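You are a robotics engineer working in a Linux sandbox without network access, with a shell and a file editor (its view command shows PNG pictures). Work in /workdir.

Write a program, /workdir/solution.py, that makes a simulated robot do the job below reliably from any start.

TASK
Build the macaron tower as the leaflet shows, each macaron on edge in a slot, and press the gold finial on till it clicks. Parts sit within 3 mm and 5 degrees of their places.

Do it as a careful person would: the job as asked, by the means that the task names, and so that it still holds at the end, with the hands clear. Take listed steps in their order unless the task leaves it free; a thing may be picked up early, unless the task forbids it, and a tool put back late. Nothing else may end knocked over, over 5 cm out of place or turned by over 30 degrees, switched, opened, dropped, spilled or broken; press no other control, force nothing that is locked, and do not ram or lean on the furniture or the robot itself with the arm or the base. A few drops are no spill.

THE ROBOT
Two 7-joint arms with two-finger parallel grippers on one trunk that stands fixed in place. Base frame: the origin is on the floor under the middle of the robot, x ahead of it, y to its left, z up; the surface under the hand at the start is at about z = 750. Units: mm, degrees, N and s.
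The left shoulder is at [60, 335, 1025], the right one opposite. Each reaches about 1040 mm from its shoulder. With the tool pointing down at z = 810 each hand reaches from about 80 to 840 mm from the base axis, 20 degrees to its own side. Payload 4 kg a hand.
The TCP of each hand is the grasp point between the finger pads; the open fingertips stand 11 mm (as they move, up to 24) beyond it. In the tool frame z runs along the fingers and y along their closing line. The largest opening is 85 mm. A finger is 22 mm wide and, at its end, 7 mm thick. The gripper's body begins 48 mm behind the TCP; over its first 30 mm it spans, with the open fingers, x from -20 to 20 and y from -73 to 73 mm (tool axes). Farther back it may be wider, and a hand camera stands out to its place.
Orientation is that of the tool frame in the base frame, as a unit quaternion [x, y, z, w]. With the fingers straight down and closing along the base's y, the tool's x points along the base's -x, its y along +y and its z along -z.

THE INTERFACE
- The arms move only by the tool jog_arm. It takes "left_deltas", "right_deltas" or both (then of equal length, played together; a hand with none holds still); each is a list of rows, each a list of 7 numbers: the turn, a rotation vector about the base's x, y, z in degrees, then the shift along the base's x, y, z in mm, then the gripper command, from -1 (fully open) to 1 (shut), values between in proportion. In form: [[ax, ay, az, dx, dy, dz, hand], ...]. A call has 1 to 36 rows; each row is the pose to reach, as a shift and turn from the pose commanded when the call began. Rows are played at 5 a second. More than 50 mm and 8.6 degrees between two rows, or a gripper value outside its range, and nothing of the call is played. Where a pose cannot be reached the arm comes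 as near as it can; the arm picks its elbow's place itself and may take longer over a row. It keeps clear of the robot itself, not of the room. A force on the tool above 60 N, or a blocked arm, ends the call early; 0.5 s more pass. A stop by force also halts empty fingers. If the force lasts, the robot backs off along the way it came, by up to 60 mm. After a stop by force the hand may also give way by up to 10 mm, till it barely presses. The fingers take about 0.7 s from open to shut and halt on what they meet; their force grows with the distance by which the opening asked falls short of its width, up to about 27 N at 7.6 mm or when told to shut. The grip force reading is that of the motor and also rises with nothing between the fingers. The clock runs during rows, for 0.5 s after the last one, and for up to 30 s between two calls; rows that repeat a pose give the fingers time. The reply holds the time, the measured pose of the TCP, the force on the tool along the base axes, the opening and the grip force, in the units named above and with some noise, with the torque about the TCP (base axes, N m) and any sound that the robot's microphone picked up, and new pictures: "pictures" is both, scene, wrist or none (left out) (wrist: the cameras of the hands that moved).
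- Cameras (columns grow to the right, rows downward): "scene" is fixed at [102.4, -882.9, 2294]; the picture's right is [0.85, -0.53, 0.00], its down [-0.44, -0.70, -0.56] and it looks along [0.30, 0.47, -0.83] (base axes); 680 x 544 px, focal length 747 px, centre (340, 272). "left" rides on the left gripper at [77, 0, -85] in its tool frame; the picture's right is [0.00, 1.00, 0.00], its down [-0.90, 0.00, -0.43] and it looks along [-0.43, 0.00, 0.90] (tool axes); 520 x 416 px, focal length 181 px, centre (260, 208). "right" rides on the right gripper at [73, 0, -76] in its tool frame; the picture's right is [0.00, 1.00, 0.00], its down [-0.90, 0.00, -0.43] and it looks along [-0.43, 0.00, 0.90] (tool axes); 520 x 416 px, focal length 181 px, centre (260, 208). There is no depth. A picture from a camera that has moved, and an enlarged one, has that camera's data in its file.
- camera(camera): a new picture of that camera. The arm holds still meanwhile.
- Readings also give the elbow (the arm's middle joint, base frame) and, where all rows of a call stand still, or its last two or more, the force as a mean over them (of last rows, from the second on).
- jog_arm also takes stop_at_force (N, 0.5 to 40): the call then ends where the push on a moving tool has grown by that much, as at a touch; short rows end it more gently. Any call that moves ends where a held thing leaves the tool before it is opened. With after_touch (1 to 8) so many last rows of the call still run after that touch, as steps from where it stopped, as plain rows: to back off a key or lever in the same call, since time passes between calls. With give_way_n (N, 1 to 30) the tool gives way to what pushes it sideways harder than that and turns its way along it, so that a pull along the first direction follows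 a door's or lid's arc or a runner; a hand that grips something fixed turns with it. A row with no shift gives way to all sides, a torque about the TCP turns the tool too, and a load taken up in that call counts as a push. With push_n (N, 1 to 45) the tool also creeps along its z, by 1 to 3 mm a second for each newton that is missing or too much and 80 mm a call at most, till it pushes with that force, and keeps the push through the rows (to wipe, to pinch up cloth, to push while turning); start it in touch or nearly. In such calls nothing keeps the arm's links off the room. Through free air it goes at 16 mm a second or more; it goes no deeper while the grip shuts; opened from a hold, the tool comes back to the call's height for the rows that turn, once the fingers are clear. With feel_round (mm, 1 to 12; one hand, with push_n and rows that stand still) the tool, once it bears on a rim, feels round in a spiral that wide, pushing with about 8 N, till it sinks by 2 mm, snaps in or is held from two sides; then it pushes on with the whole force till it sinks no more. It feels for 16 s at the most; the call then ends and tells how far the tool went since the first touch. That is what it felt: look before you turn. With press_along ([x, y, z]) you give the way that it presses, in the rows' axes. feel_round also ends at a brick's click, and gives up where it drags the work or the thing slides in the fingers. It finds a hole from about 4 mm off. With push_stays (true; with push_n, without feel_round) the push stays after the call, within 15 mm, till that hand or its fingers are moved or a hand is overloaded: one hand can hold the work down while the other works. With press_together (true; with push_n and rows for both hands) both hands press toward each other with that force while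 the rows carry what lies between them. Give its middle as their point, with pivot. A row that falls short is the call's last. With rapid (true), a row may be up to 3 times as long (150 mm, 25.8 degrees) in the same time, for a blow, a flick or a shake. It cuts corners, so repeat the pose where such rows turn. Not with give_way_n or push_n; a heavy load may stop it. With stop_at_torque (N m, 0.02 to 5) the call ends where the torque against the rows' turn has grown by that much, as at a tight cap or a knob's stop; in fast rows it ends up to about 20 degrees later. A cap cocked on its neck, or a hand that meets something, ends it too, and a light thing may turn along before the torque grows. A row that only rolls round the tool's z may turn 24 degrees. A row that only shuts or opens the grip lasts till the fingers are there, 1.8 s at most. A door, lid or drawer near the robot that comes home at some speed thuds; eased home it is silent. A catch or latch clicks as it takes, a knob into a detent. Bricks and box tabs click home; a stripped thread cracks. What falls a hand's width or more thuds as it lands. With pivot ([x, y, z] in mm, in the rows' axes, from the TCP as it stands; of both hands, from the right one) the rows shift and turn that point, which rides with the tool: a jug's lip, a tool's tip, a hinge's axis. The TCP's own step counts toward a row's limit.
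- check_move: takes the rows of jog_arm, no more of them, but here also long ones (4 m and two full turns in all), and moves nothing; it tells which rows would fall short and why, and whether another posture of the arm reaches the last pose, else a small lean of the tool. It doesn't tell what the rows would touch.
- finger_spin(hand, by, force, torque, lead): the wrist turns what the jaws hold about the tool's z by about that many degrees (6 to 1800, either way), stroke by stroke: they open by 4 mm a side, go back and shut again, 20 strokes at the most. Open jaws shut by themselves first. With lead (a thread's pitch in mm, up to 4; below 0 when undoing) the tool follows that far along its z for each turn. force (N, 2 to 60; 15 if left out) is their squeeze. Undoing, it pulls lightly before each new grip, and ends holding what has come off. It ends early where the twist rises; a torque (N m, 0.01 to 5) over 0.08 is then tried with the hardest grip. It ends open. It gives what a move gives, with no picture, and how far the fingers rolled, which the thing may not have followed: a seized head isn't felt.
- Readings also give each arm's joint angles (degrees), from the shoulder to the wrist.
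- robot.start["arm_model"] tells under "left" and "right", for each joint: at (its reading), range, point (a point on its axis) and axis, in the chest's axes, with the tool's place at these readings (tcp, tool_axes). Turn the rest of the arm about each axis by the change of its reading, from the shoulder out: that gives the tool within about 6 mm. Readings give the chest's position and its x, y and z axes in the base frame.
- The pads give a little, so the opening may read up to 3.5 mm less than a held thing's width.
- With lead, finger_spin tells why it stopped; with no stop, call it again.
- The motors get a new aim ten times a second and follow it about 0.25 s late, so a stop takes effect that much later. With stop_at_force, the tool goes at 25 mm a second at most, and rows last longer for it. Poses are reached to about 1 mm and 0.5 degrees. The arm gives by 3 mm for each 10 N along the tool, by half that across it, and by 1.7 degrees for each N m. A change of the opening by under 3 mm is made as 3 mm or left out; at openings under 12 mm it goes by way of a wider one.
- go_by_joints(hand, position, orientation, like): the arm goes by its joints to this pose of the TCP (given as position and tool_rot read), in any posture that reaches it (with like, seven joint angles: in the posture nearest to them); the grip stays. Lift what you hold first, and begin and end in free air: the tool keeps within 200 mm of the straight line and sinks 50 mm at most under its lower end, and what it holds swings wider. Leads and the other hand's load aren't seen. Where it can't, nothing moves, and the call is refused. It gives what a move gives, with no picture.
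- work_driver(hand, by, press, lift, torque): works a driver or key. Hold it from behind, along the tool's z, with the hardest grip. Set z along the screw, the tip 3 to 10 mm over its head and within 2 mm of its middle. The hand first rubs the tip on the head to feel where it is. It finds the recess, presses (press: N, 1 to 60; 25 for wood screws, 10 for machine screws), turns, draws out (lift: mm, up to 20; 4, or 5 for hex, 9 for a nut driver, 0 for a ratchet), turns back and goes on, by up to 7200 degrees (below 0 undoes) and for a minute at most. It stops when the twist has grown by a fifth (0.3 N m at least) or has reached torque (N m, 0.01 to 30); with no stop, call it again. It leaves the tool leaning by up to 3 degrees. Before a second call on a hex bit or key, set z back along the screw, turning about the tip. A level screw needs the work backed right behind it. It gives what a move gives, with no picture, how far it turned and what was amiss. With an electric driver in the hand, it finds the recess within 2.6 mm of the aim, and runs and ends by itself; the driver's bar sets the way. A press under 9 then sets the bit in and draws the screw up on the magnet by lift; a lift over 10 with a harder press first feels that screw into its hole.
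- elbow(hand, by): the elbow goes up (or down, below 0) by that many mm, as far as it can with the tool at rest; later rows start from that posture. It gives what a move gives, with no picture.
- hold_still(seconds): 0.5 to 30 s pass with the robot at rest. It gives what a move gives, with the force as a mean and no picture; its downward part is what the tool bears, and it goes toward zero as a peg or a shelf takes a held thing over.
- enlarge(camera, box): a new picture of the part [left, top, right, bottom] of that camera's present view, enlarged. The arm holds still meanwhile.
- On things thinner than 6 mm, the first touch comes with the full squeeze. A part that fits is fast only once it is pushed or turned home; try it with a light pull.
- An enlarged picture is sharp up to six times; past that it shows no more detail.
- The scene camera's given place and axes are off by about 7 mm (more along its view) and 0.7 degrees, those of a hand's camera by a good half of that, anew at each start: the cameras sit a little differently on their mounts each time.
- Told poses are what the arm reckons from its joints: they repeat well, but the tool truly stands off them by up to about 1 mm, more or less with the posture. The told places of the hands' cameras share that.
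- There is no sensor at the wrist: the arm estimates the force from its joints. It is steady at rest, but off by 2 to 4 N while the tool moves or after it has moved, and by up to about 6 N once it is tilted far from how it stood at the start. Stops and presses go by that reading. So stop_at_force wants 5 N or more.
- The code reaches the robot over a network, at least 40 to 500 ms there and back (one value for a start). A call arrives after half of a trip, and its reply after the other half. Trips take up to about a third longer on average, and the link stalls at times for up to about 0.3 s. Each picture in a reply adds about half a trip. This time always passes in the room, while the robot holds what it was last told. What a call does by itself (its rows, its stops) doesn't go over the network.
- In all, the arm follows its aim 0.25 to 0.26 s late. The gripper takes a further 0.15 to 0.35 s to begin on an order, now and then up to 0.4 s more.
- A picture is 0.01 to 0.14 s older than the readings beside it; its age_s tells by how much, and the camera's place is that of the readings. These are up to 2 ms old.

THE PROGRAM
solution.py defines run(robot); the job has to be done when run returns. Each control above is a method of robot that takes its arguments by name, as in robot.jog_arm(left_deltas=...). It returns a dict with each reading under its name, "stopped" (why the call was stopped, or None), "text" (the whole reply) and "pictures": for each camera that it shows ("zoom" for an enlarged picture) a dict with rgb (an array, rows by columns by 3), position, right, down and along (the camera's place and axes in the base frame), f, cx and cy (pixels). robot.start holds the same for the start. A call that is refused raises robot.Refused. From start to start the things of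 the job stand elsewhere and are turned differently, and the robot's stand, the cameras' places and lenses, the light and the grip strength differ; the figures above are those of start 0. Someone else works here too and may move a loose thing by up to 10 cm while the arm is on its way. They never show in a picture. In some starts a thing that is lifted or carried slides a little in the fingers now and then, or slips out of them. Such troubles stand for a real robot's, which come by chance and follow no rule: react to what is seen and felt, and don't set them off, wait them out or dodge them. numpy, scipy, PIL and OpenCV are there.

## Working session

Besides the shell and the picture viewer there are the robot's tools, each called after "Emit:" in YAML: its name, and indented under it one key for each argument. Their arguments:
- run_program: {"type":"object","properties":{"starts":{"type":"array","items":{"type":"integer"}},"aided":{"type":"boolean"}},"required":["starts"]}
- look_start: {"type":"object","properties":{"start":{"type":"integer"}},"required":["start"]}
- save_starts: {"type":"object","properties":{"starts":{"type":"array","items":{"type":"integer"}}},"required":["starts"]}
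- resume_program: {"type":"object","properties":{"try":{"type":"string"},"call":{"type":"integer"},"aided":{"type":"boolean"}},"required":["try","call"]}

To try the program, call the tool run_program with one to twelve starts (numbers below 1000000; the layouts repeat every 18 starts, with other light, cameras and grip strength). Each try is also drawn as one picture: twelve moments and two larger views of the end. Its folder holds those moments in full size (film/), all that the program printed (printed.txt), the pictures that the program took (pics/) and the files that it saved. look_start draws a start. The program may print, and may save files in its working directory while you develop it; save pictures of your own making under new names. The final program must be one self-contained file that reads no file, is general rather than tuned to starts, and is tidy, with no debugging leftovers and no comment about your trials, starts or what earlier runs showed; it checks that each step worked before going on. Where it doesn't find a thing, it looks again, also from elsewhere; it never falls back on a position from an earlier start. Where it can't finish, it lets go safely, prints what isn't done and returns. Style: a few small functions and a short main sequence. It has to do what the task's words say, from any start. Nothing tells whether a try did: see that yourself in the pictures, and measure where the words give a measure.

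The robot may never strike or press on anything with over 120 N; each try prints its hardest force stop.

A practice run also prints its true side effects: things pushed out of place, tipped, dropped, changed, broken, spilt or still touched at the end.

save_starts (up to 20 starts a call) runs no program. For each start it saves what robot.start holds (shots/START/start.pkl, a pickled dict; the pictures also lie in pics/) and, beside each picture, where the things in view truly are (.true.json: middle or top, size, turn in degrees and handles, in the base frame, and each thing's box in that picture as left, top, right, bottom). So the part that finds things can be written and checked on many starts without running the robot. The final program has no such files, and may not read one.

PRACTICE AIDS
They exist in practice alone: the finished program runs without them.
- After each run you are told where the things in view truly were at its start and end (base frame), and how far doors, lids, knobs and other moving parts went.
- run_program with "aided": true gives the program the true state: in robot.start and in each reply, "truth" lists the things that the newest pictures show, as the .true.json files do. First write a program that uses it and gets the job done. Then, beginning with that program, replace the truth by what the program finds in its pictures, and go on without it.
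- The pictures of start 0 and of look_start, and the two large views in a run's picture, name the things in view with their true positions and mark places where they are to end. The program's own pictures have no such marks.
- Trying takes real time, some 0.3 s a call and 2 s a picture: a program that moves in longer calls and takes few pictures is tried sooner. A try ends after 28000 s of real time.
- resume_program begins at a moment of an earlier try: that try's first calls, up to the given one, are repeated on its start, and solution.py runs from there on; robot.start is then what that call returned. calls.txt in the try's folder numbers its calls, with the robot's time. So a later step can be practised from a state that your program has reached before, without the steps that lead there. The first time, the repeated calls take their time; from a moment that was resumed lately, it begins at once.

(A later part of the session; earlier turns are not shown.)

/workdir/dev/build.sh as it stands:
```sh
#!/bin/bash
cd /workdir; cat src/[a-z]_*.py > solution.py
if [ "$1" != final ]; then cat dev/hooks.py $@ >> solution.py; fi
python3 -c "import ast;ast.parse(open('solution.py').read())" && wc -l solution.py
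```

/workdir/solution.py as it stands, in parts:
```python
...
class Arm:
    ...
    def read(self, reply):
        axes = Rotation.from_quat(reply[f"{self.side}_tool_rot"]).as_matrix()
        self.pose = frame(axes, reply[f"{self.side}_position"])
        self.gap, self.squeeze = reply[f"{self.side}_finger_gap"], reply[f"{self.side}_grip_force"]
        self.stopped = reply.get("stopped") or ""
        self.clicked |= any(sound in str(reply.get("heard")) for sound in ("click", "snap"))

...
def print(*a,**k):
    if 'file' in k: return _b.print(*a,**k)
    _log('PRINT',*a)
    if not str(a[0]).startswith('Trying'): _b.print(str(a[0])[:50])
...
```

```bash
cd /workdir && sed -n 800,1204p tmp/final_v28.py
```

```text
    for kind in {kind for kind in LEAFLET if kind.colour == colour}:
        for tilt, height in kind.stances:
            height += floor_under(job, kind, wide, point)
            for heading in range(0, 180 if kind in MACARONS else 360, 45) if tilt else [0]:
                guesses.append(Part(kind, resting(kind, (tilt, height), wide.behind(point, TABLE + height), heading)))
    view = arm.look_at(guesses[0])
    part, share = locate(view, guesses, AT_REST, aslant)
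    return part if share > .5 and stands_out(view, part) else None


def take_stock(job, arm, aslant):
    """Adds what the arm's camera shows to the loose parts."""
    def known():
        return np.array([part.grip_point() for part in job.tower + job.loose])
    wide = arm.look()
    job.racks += find_racks(wide)
    for kind in (LARGE, SMALL):
        part = job.missing(kind) and find_plate(arm, wide, kind, TABLE + kind.stances[0][1] - kind.grip, aslant=aslant)
        if part:
            job.loose.append(part)
    for colour in ("purple", "teal", "white", "gold"):
        for point in blobs(wide, colour)[:10]:
            pixels_apart = np.linalg.norm(wide.project(known()) - wide.project(point), axis=1)
            apart = pixels_apart * wide.depth(known()) / wide.focal
            if apart.min() > 20 and any(job.missing(kind) for kind in LEAFLET if kind.colour == colour):
                part = identify(job, arm, wide, colour, point, aslant)
                if part and job.missing(part.kind) and np.linalg.norm(known() - part.grip_point(), axis=1).min() > 22:
                    job.loose.append(part)


def survey(job):
    """Finds the loose parts afresh. While some are missing, it searches from more lookouts and for tumbled ones."""
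    job.loose, job.racks = [], []
    for lookouts, aslant in (LOOKOUTS[:2], False), (LOOKOUTS, True):
        for arm in job.arms:
            for x, y, heading in lookouts:
                if not aslant or any(job.missing(kind) for kind in LEAFLET):
                    job.go(arm, pointing(arm.mirror * [x, y, TABLE + 320], heading * arm.mirror[1]))
                    take_stock(job, arm, aslant)


def look_closer(job, part):
    """Corrects the pose of a loose part from as near as the hand can safely come."""
    point = part.grip_point()
    arm = job.arms[int(point[1] < 0)]
    pose = arm.within_reach(pointing(point + [-45, 0, 100], 0))
    job.go(arm, shift(max(30 - job.relief().headroom(pose, arm.gap), 0) * Z) @ pose)
    found = identify(job, arm, arm.look(), part.kind.colour, point, aslant=True)
    if found:
        part.kind, part.pose = found.kind, found.pose


def find_base(job, arm):
    """Takes the table's colour as grey, then finds the base."""
    for x, y, heading in LOOKOUTS:
        job.go(arm, pointing(arm.mirror * [x, y - 60, TABLE + 320], heading * arm.mirror[1]))
        arm.grey = np.ones(3, np.float32)
        wide = arm.look()
        pixels = wide.project(box((400, 850), (-400, 400), (TABLE, TABLE), 10))
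        columns, rows = np.int32(pixels[wide.sample("clear", pixels) > .5]).T
        arm.grey = np.median(wide.rgb[rows, columns], 0)
        base = find_plate(arm, arm.view(arm.picture), BASE, TABLE + BASE.stances[0][1] - BASE.grip, 20)
        if base:
            return base
    raise Trouble("the base is not to be seen")


def calibrate(job, arm):
    """Works out how the camera sits on the hand by looking at the base from several sides.
    Gives the base, with its x at the slot that faces the robot."""
    base, sights = find_base(job, arm), []
    middle = resting(BASE, BASE.stances[0], base.pose[:3, 3], 0)[:3, 3]
    bearing = twist(X, (middle - arm.shoulder) * [1, 1, 0], Z)
    for heading, tilt, lean, seen_at in CALIBRATION:
        attitude = turn(Z, bearing) @ turn(Y, -tilt) @ pointing([0, 0, 0], heading * arm.mirror[1], lean)
        job.go(arm, shift(middle) @ attitude @ shift(-np.array(seen_at)))
        found = find_plate(arm, arm.look(), BASE, middle[2], 20)
        if not found or np.linalg.norm(found.pose[:2, 3] - base.pose[:2, 3]) > 30:
            raise Trouble("the base is no longer where it was")
        view = arm.look_at(found)
        matched = match(view, BASE, found.pose, 2)
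        on_ring = [column[matched[0][:, 2] == 0] for column in matched]
        sights.append((view, view.pose, shift(middle) @ turn(Z, twist(X, found.pose[:3, 0], Z)), on_ring))

    def errors(by):
        for view, mount, _, _ in sights:
            view.pose = mount @ nudged(np.eye(4), by[:6])
        return np.concatenate([misses(view, shift(by[6:]) @ pose, matched) for view, _, pose, matched in sights])
    by = np.zeros(9)
    for tolerance in (10, 3, 1):
        by = solve(errors, by, (20, 20, 20, 3, 3, 3, 30, 30, .01), tolerance)
    if np.mean(abs(errors(by)) < 1.5) < .8:
        raise Trouble("the views of the base don't agree")
    arm.eye = arm.eye @ nudged(np.eye(4), by[:6])
    arm.look()
    guess = Part(BASE, shift(middle + by[6:]))
    base, _ = best_fit(arm.look_at(guess), spun(guess), (1, 1, .1, .1, .1, 15))
    return Part(BASE, min(base.pose @ look_alikes(BASE), key=lambda pose: pose[0, 0]))


def seats_for(job, kind):
    """Where parts of this kind belong, in the top plate's frame. The tiers' first slots line up with the base's."""
    top = job.top_plate()
    if kind in MACARONS:
        return slot_frames(top.kind) @ shift(SEAT * Z) @ turn(X, 90)
    if kind.slots:
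        return [shift(STOREY * Z) @ turn(Z, -job.skew())]
    return [shift(HUB * Z)]


def free_seats(job, kind):
    return [seat for seat in seats_for(job, kind) if not job.part_in(seat)]


def check_seat(job, arm, kind, seat):
    """Adds a part to the tower if the arm's last picture shows it well set in this seat; tells whether it does."""
    goal = job.top_plate().pose @ seat
    found, share = best_fit(arm.look_at(Part(kind, goal)), spun(Part(kind, goal)), JUST_SET)
    tolerance = 13 if kind.colour == "gold" else 5  # gloss blurs an outline
    upright = dot(found.pose[:3, 2], goal[:3, 2]) > np.cos(np.radians(tolerance))
    clear = share > (.75 if kind.slots else .48)  # the ring of the plate below looks much like a tier's
    well_set = clear and upright and np.linalg.norm(found.grip_point() - apply(goal, kind.grip * Z)) < 5
    if well_set:
        job.tower.append(Part(kind, goal @ turn(Z, twist(goal[:3, 0], found.pose[:3, 0], Z) if kind.slots else 0)))
    return well_set


def review_tower(job):
    """Looks whether the next part has come to sit in its seat after all, and whether a macaron has left one."""
    middle = job.top_plate().pose[:3, 3]
    arm = job.arms[int(middle[1] < 0)]
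    job.go(arm, pointing(middle + 220 * Z, -90 * arm.mirror[1]))
    arm.look()
    for kind in job.to_do()[:1]:
        for seat in free_seats(job, kind):
            check_seat(job, arm, kind, seat)
    check_tower(job, arm)
    for seat in seats_for(job, PURPLE):
        part = job.part_in(seat)
        if part:
            job.tower.remove(part)
            check_seat(job, arm, part.kind, seat)


def check_tower(job, arm):
    """Measures the top plate anew and lets the rest of the tower follow it; tells whether it was where expected."""
    top, wide = job.top_plate(), arm.look()
    laden = replace(top.kind, slots=[part and part.kind for part in map(job.part_in, seats_for(job, PURPLE))])
    pose, share = fit(arm.look_at(top), laden, top.pose, (3, 3, .3, .1, .1, 2))
    if share < .42:
        found = find_plate(arm, wide, laden, top.pose[2, 3], heading=twist(X, top.pose[:3, 0], Z))
        if not found:
            raise Trouble("the tower is not where it was")
        pose = found.pose
    moved, slid = pose @ inverse(top.pose), shift((pose - top.pose)[:3, 3])
    for level, part in enumerate(job.tower):
        part.pose = (moved if share < .42 or level >= job.tower.index(top) else slid) @ part.pose
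    return share >= .42


# ---------------------------------------------------------------- moving the parts

ASIDES = np.r_[[[0, 0, 0]], circle(2, 0, 4), circle(3.3, 0, 8)[1::2]]  # where to try when a part does not go in


def table_poses(job, kind, stance):
    """Poses at a free spot from which a part is easily taken again."""
    spot = job.relief().free_spot(70 + kind.ring / 2)
    spins = look_alikes(kind)[::1 if kind.slots else 2]
    return np.vstack([resting(kind, stance, spot, heading) @ spins for heading in range(120, 241, 20)])


def choose(job, kind, seats):
    """Shares the parts out among the seats and plans the easiest move; failing that, a move to a better spot."""
    relief, parts = job.relief(), [part for part in job.loose if part.kind is kind]
    in_the_way = [part for part in parts if np.linalg.norm((part.pose - job.tower[0].pose)[:2, 3]) < BASE.ring]
    parts = in_the_way or parts
    def best(part, goals):
        return min((plan_move(arm, part, goals, relief) for arm in job.arms), key=lambda plan: plan.cost)
    plans = [[best(part, job.top_plate().pose @ seat @ look_alikes(kind)) for seat in seats] for part in parts]
    costs = np.reshape([[min(plan.cost, 1e3) for plan in row] for row in plans], (len(parts), len(seats)))
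    for row, seat in sorted(zip(*linear_sum_assignment(costs)), key=lambda pair: costs[pair]):
        if np.isfinite(plans[row][seat].cost):
            plans[row][seat].seat = seat
            return plans[row][seat]
    for margin_spent in (0, 3):
        relief.heights -= margin_spent
        for stance, part in product(kind.stances, parts):
            plan = best(part, table_poses(job, kind, stance))
            if np.isfinite(plan.cost):
                return plan
    raise Trouble(f"the {kind.name} is out of {'reach' if parts else 'sight'}")


def lower(arm, tool, force=8):
    """Feels its way down to a tool pose; gives how far above it the hand was stopped."""
    if not arm.jog(shift(17 * Z) @ tool, stop_at_force=9):
        arm.jog(tool, step=2, stop_at_force=force)
    return arm.pose[2, 3] - tool[2, 3]


def lift(job, arm, part):
    """Lifts a part that the fingers have shut on; one that lies under a tier is drawn out first."""
    points = np.vstack(part.bodies())
    nearest = np.linalg.norm(points[:, :2] - job.tower[0].pose[:2, 3], axis=1).min()
    if any(other.pose[2, 3] > points[:, 2].max() and nearest < other.kind.ring + 4 for other in job.tower):
        outward = unit((part.grip_point() - job.tower[0].pose[:3, 3]) * [1, 1, 0])
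        arm.jog(shift(10 * Z + (LARGE.ring + 10 - nearest) * outward) @ arm.pose, step=6)
    arm.jog(shift(45 * Z) @ arm.pose, step=12)


def pick(job, plan):
    """Takes a part, and tells whether it did: one that is turned otherwise than thought is left for a new plan."""
    arm, part, kind = plan.arm, plan.part, plan.part.kind
    job.go(arm, shift(20 * Z) @ part.pose @ plan.grasp @ shift((-110 if kind.slots else -55) * Z))
    arm.fingers(plan.width + SLACK)
    arm.look()
    found, share = locate(arm.look_at(part), spun(part), aslant=True)
    if share < .5:
        raise Trouble(f"the {kind.name} is not where it was")
    surprise, part.pose = offset(part.pose, found.pose), found.pose
    if np.linalg.norm(surprise[3:]) > 15:
        return False
    arm.jog(shift(40 * Z) @ part.pose @ plan.grasp)
    if lower(arm, part.pose @ plan.grasp) > 2.5:
        raise Trouble(f"the fingers met something on the way to the {kind.name}")
    if not arm.grip(kind, plan.width):
        arm.fingers(plan.width + SLACK)
        raise Trouble(f"the fingers missed the {kind.name}")
    job.loose.remove(part)
    job.taken.append(part)
    arm.held = Part(kind, inverse(arm.pose) @ part.pose)
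    lift(job, arm, part)
    arm.check_grip()
    return True


def let_go(arm):
    arm.held = None
    arm.fingers(arm.gap + SLACK - 2)
    arm.jog(shift(45 * Z) @ arm.pose, step=12)


def put_on_table(job, arm):
    """Sets the held part down at a free spot: in a stance that suits it, or else as it hangs in the fingers."""
    kind, relief = arm.held.kind, job.relief()
    for stance in kind.stances:
        goals = table_poses(job, kind, stance)
        index = plan_delivery(arm, goals, relief)
        if index is not None:
            goal = goals[index]
            break
    else:
        hanging = Part(kind, pointing(goals[0, :3, 3], 0) @ arm.held.pose)
        goal = shift((TABLE - np.vstack(hanging.bodies())[:, 2].min()) * Z) @ hanging.pose
    job.go(arm, shift(60 * Z) @ goal @ inverse(arm.held.pose))
    if not arm.check_grip():
        return put_on_table(job, arm)
    lower(arm, goal @ inverse(arm.held.pose))
    let_go(arm)
    job.loose.append(Part(kind, goal))


def tower_outlook(job, tool, kind):
    """A pose, turned like this one, from which the camera sees the top plate past a held part."""
    pose = frame(tool[:3, :3], job.top_plate().pose[:3, 3]) @ shift([-125, 0, -180] if kind.slots else [-45, 0, -150])
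    return raised(pose, tool[2, 3] + 50)


def press_home(job):
    """Presses the finial down with the shut fingertips until it clicks."""
    top = apply(job.top_plate().pose, (HUB + FINIAL.grip + FINIAL.width / 2) * Z)
    tools = [pointing(top, heading, lean) @ shift([min(lean, 9), 0, -finger_tip(0)])
             for heading in range(-90, 91, 15) for lean in (0, 10, 20, 30, 40)]
    arm, tool = min(((arm, tool) for arm in job.arms for tool in tools), key=lambda pair: effort(*pair))
    job.go(arm, shift(35 * Z) @ tool)
    arm.fingers(0)
    if abs(lower(arm, shift(-8 * Z) @ tool) - 9) > 6:
        raise Trouble("the finial is not where it was")
    for force in (18, 26, 34, 42):
        if not any(arm.clicked for arm in job.arms):
            arm.stay(8, push_n=force, press_along=[0, 0, -1])
    arm.jog(shift(45 * Z) @ arm.pose)
    if not any(arm.clicked for arm in job.arms):
        raise Trouble("the finial did not click")
    job.finished = True


def straighten(job, arm):
    """Turns the top tier back into line, with the macaron that is held in one of its slots as a handle."""
    top, angle = job.top_plate(), np.clip(-job.skew(), -12, 12)
    play = np.degrees(np.copysign(PLAY, angle) / top.kind.slot_radius)
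    too_far, in_line = top.pose @ turn(Z, [angle + play, angle]) @ inverse(top.pose)
    for tool in too_far @ arm.pose, in_line @ arm.pose:
        arm.jog(tool, step=1)
    for part in job.tower[job.tower.index(top):]:
        part.pose = in_line @ part.pose


def put_on_tower(job, arm, seat):
    """Sets the held part into a seat; tells whether the arm could do so the way it holds the part."""
    kind = arm.held.kind
    index = plan_delivery(arm, job.top_plate().pose @ seat @ look_alikes(kind), job.relief())
    if index is None:
        return False
    def tool():
        return job.top_plate().pose @ seat @ look_alikes(kind)[index] @ inverse(arm.held.pose)
    job.go(arm, tower_outlook(job, tool(), kind))
    if not (check_tower(job, arm) and arm.check_grip()):
        return put_on_tower(job, arm, seat)
    arm.jog(arm.within_reach(shift((50 if kind in MACARONS else 28) * Z) @ tool()))
    for aside in ASIDES:
        arm.jog(shift(28 * Z) @ tool())
        if not arm.check_grip():
            return put_on_tower(job, arm, seat)
        spare = np.clip(1.5 - job.relief().headroom(tool(), arm.gap), 1, kind.drop + 2) if kind.drop else -.5
        went_in = lower(arm, shift(aside + spare * Z) @ tool(), 8 if kind in MACARONS else 14) < 3
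        if went_in and (kind is not FINIAL or arm.check_grip()):  # its ball may turn and let it slide past the peg
            if kind in MACARONS and abs(job.skew()) > 2.5:
                straighten(job, arm)
            outlook = tower_outlook(job, arm.pose, PURPLE)
            let_go(arm)
            arm.jog(arm.within_reach(shift(30 * Z) @ outlook))
            arm.look()
            if not check_seat(job, arm, kind, seat) or kind in MACARONS and not check_tower(job, arm):
                raise Trouble(f"the {kind.name} is not in its place")
            return True
        arm.jog(shift(20 * Z) @ arm.pose)
    return False


def add_part(job, kind):
    """Fills a free seat with a part of this kind, if need be by way of the table and a new grip."""
    seats = free_seats(job, kind)
    for _ in range(5):
        plan = choose(job, kind, seats)
        if pick(job, plan):
            if put_on_tower(job, plan.arm, seats[plan.seat]):
                return
            put_on_table(job, plan.arm)
    raise Trouble(f"the {kind.name} does not go in")


def next_step(job):
    last = job.tower[-1].kind
    if abs(job.skew()) > 3.3 and job.resets < 4 and last not in [COLUMN, FINIAL, *job.to_do()]:
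        job.loose.append(job.tower.pop())  # a tier that sits askew, or else its last macaron, is set once more
        job.resets += 1
    if job.to_do():
        add_part(job, job.to_do()[0])
    else:
        press_home(job)


def empty_hands(job):
    for arm in job.arms:
        if arm.held:
            put_on_table(job, arm)
        elif arm.squeeze > IDLE and arm.opening:
            let_go(arm)


def start_afresh(job):
    """Puts down what the hands hold and looks at everything again."""
    empty_hands(job)
    review_tower(job)
    survey(job)
    for part in job.loose:
        if part.kind in job.to_do()[:1] and not part.kind.slots:
            look_closer(job, part)


def persist(job, step, *arguments):
    """Does a step, and after a mishap does it over."""
    for attempt in range(7):
        try:
            if attempt and step is next_step:
                start_afresh(job)
            return step(job, *arguments)
        except (Trouble, job.refusal) as trouble:
            print(f"Trying again: {trouble}.")
            reason = trouble
    raise Trouble(reason)


def run(robot):
    job = Job(robot)
    try:
        for arm in job.arms:
            job.tower = [persist(job, calibrate, arm)]
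        persist(job, survey)
        while not job.finished:
            persist(job, next_step)
        print("The tower is built.")
    except Trouble as trouble:
        left = [f"set the {kind.name}" for kind in job.to_do()] + ["press the finial home"]
        print(f"Stopped: {trouble}. Not done: {', '.join(left)}.")
    try:
        persist(job, empty_hands)
        for arm in job.arms:
            persist(job, Job.park, arm)
    except Trouble as trouble:
        print(f"The hands are not clear: {trouble}.")
```

```bash
cd /workdir && dev/build.sh final && diff tmp/final_v28.py solution.py; grep -c -E 'truth|pickle|_log' solution.py; python3 -c "import ast;ast.parse(open('solution.py').read());print('ok')"; cp solution.py tmp/final_v29.py; rm -rf tmp/src_v29; cp -r src tmp/src_v29; ls runs | tail -5; cat tmp/m53.py; df -h /workdir | tail -1
```

```text
1208 solution.py
420a421
>         self.in_doubt = False  # the held finial has swung round its ball too far to be measured
544,545c545,546
<         pose = self.pose @ before
<         if not seen_end_on(kind, inverse(before)):
---
>         pose, measurable = self.pose @ before, not seen_end_on(kind, inverse(before))
>         if measurable:
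554a556
>         self.in_doubt = kind is FINIAL and measurable and share < .5
1114a1117,1118
>         if arm.in_doubt:
>             return False
0
ok
054_start4
054_start9
055_start12
055_start4
055_start9
import numpy as np
R={540:((640,-13,-80),(640,-14,-80),(641,-13,-79),(641,-13),[(570,-25,10)],[],[(653,24,70),(667,-42,-49),(603,-20,11)]),
541:((510,-61,-98),(510,-61,-8),(510,-61,144),(510,-61),[(480,-126,64),(497,7,-78),(560,-109,-43),(440,-52,-8)],[(503,-116,82),(455,-53,-8),(517,-9,-98),(563,-69,-7)],[(535,-28,54),(527,-99,-65),(469,-58,-6)]),
542:((690,49,-176),(690,49,-14),(690,50,135),(690,50),[(734,-4,-50)],[(704,103,76),(639,63,-14),(676,-4,76)],[(651,61,-15),(700,13,-75),(719,79,45)]),
543:((625,-61,93),(624,-61,-122),(624,-61,119),(624,-61),[(566,-24,-32),(693,-57,3),(642,6,-105),(569,-106,39),(650,-126,-69)],[(596,-106,59),(668,-89,-32),(579,-33,-32),(652,-17,58)],[(659,-43,29),(592,-41,-32),(624,-100,89)]),
544:((574,-3,-100),(575,-4,-99),(575,-3,20),(575,-3),[(505,9,-9),(541,-65,62),(623,-52,-47),(564,66,-82)],[(521,5,-9),(567,-56,81)],[(536,4,-10),(589,-42,-70),(602,28,50)]),
545:((649,1,-86),(649,1,94),(650,2,34),(650,2),[(707,-36,-32),(579,-4,3),(632,-66,76)],[(596,-2,4),(701,5,4),(654,-54,94)],[(667,37,64),(673,-32,-56),(611,-1,4)]),
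546:((654,44,-91),(655,44,90),(655,44,-90),(655,44),[(631,-21,71),(584,45,-1),(709,2,-37)],[(654,-11,90),(602,44,0)],[(675,77,60),(676,8,-60),(617,44,0)]),
547:((612,-49,-89),(613,-49,-87),(613,-49,-89),(613,-49),[(593,-116,73),(542,-50,1)],[(560,-51,3)],[(575,-49,0),(634,-85,-58),(634,-14,60)]),
548:((701,37,82),(701,36,-62),(701,37,177),(701,37),[(640,6,28),(652,85,-44),(733,99,64)],[(748,62,28),(675,82,-62),(654,11,28)],[(734,15,-32),(702,76,87),(664,18,27)]),
549:((595,-15,88),(596,-16,-146),(596,-16,64),(596,-16),[(540,29,-38),(615,-83,105),(620,49,-110),(537,-55,34),(666,-18,-2)],[(642,15,34),(566,28,-56),(626,-62,-55),(551,-46,34)],[(633,-34,-26),(593,25,-86),(564,-37,34)]),
550:((722,45,-94),(723,45,-94),(724,45,-92),(724,45),[(653,49,-4),(696,-21,68),(704,112,-75),(782,84,32),(775,1,-39)],[(668,49,-4),(727,99,-94),(719,-9,85)],[(683,47,-2),(741,10,-62),(746,80,58)]),
551:((696,36,-92),(697,37,-92),(698,37,29),(698,37),[(627,38,-2),(671,-28,70),(750,-6,-38),(753,74,34),(677,102,-74)],[(694,-19,88),(750,35,-3),(699,92,-92),(641,39,-2)],[(656,37,-2),(715,2,-61),(719,71,59)]),
552:((662,-8,102),(663,-8,-114),(663,-9,-113),(663,-9),[(599,19,-24),(616,-60,48),(669,60,-96),(729,6,12)],[(614,13,-24),(685,40,66)],[(668,-48,97),(626,6,-23),(694,13,37)]),
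553:((723,44,-94),(724,44,-94),(725,45,148),(725,45),[(777,-1,-39),(697,-22,68),(707,111,-76),(783,82,34),(655,48,-4)],[(720,-11,86),(778,40,-4),(728,99,86),(671,48,-4)],[(684,47,-2),(744,8,-62),(746,80,58)]),
554:((689,98,-92),(689,98,-92),(690,99,150),(690,99),[(668,166,-73),(745,137,34),(619,100,-1)],[(692,151,-92),(634,100,-2)],[(652,99,0),(710,62,-60),(711,133,62)]),
555:((604,-4,-89),(605,-4,-90),(606,-4,-89),(606,-4),[(533,-6,1),(583,-70,73),(660,-44,-35)],[(660,-5,1),(551,-5,0),(605,-57,90)],[(624,30,61),(626,-37,-59),(567,-5,1)]),
556:((634,98,-179),(635,98,73),(635,98,-108),(635,98),[(633,169,-89),(568,118,-17),(677,42,-53),(595,42,55),(702,121,19)],[(650,149,73),(583,114,-17),(687,81,-17),(619,48,73)],[(644,59,-78),(598,110,-18),(664,125,41)]),
557:((620,-69,-97),(620,-69,-95),(620,-69,-95),(620,-69),[(607,-2,-79),(590,-134,65),(552,-61,-7),(680,-36,29)],[(675,-75,-4),(625,-17,-95),(568,-64,-5),(615,-123,85)],[(644,-35,55),(636,-104,-65),(581,-66,-5)]),
20018:((690,49,-176),(691,49,-15),(692,49,137),(692,49),[(654,-9,58),(622,66,-14),(686,118,-87)],[(704,102,75),(640,63,-15),(677,-5,75)],[(653,57,-12),(704,12,-73),(718,78,48)]),
31029:((604,-4,-89),(605,-4,-88),(605,-4,-88),(605,-4),[(535,-6,1),(583,-71,72)],[(551,-7,3)],[(567,-5,2),(626,-37,-59),(624,32,62)]),
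42040:((722,45,-94),(723,45,-94),(723,46,-92),(723,46),[(776,0,-39),(781,83,32),(706,112,-76),(695,-21,68),(653,49,-4)],[(719,-9,86),(727,100,-94),(668,50,-4)],[(746,81,58),(742,12,-62),(682,47,-2)]),
53051:((649,1,-86),(650,0,93),(651,1,36),(651,1),[(708,-35,-32),(579,-4,4)],[(653,-52,93),(597,-2,3)],[(667,36,66),(673,-31,-54),(612,-4,6)]),
64062:((640,-13,-80),(640,-14,-80),(640,-13,-80),(640,-13),[(701,-44,-26),(629,-83,81),(571,-25,10)],[(648,-66,100),(588,-23,9)],[(653,26,70),(667,-45,-50),(602,-19,10)]),
75073:((723,44,-94),(723,44,-94),(724,45,148),(724,45),[(777,0,-40),(783,82,32),(707,111,-76),(696,-22,68),(655,48,-4)],[(719,-9,86),(727,99,-94),(668,48,-4)],[(683,47,-1),(742,11,-62),(745,79,58)])}
s=open('/workdir/tmp/m42.py').read(); exec(s[s.index('w=lambda'):])
/dev/vda        252G   28G   54G  35% /
```

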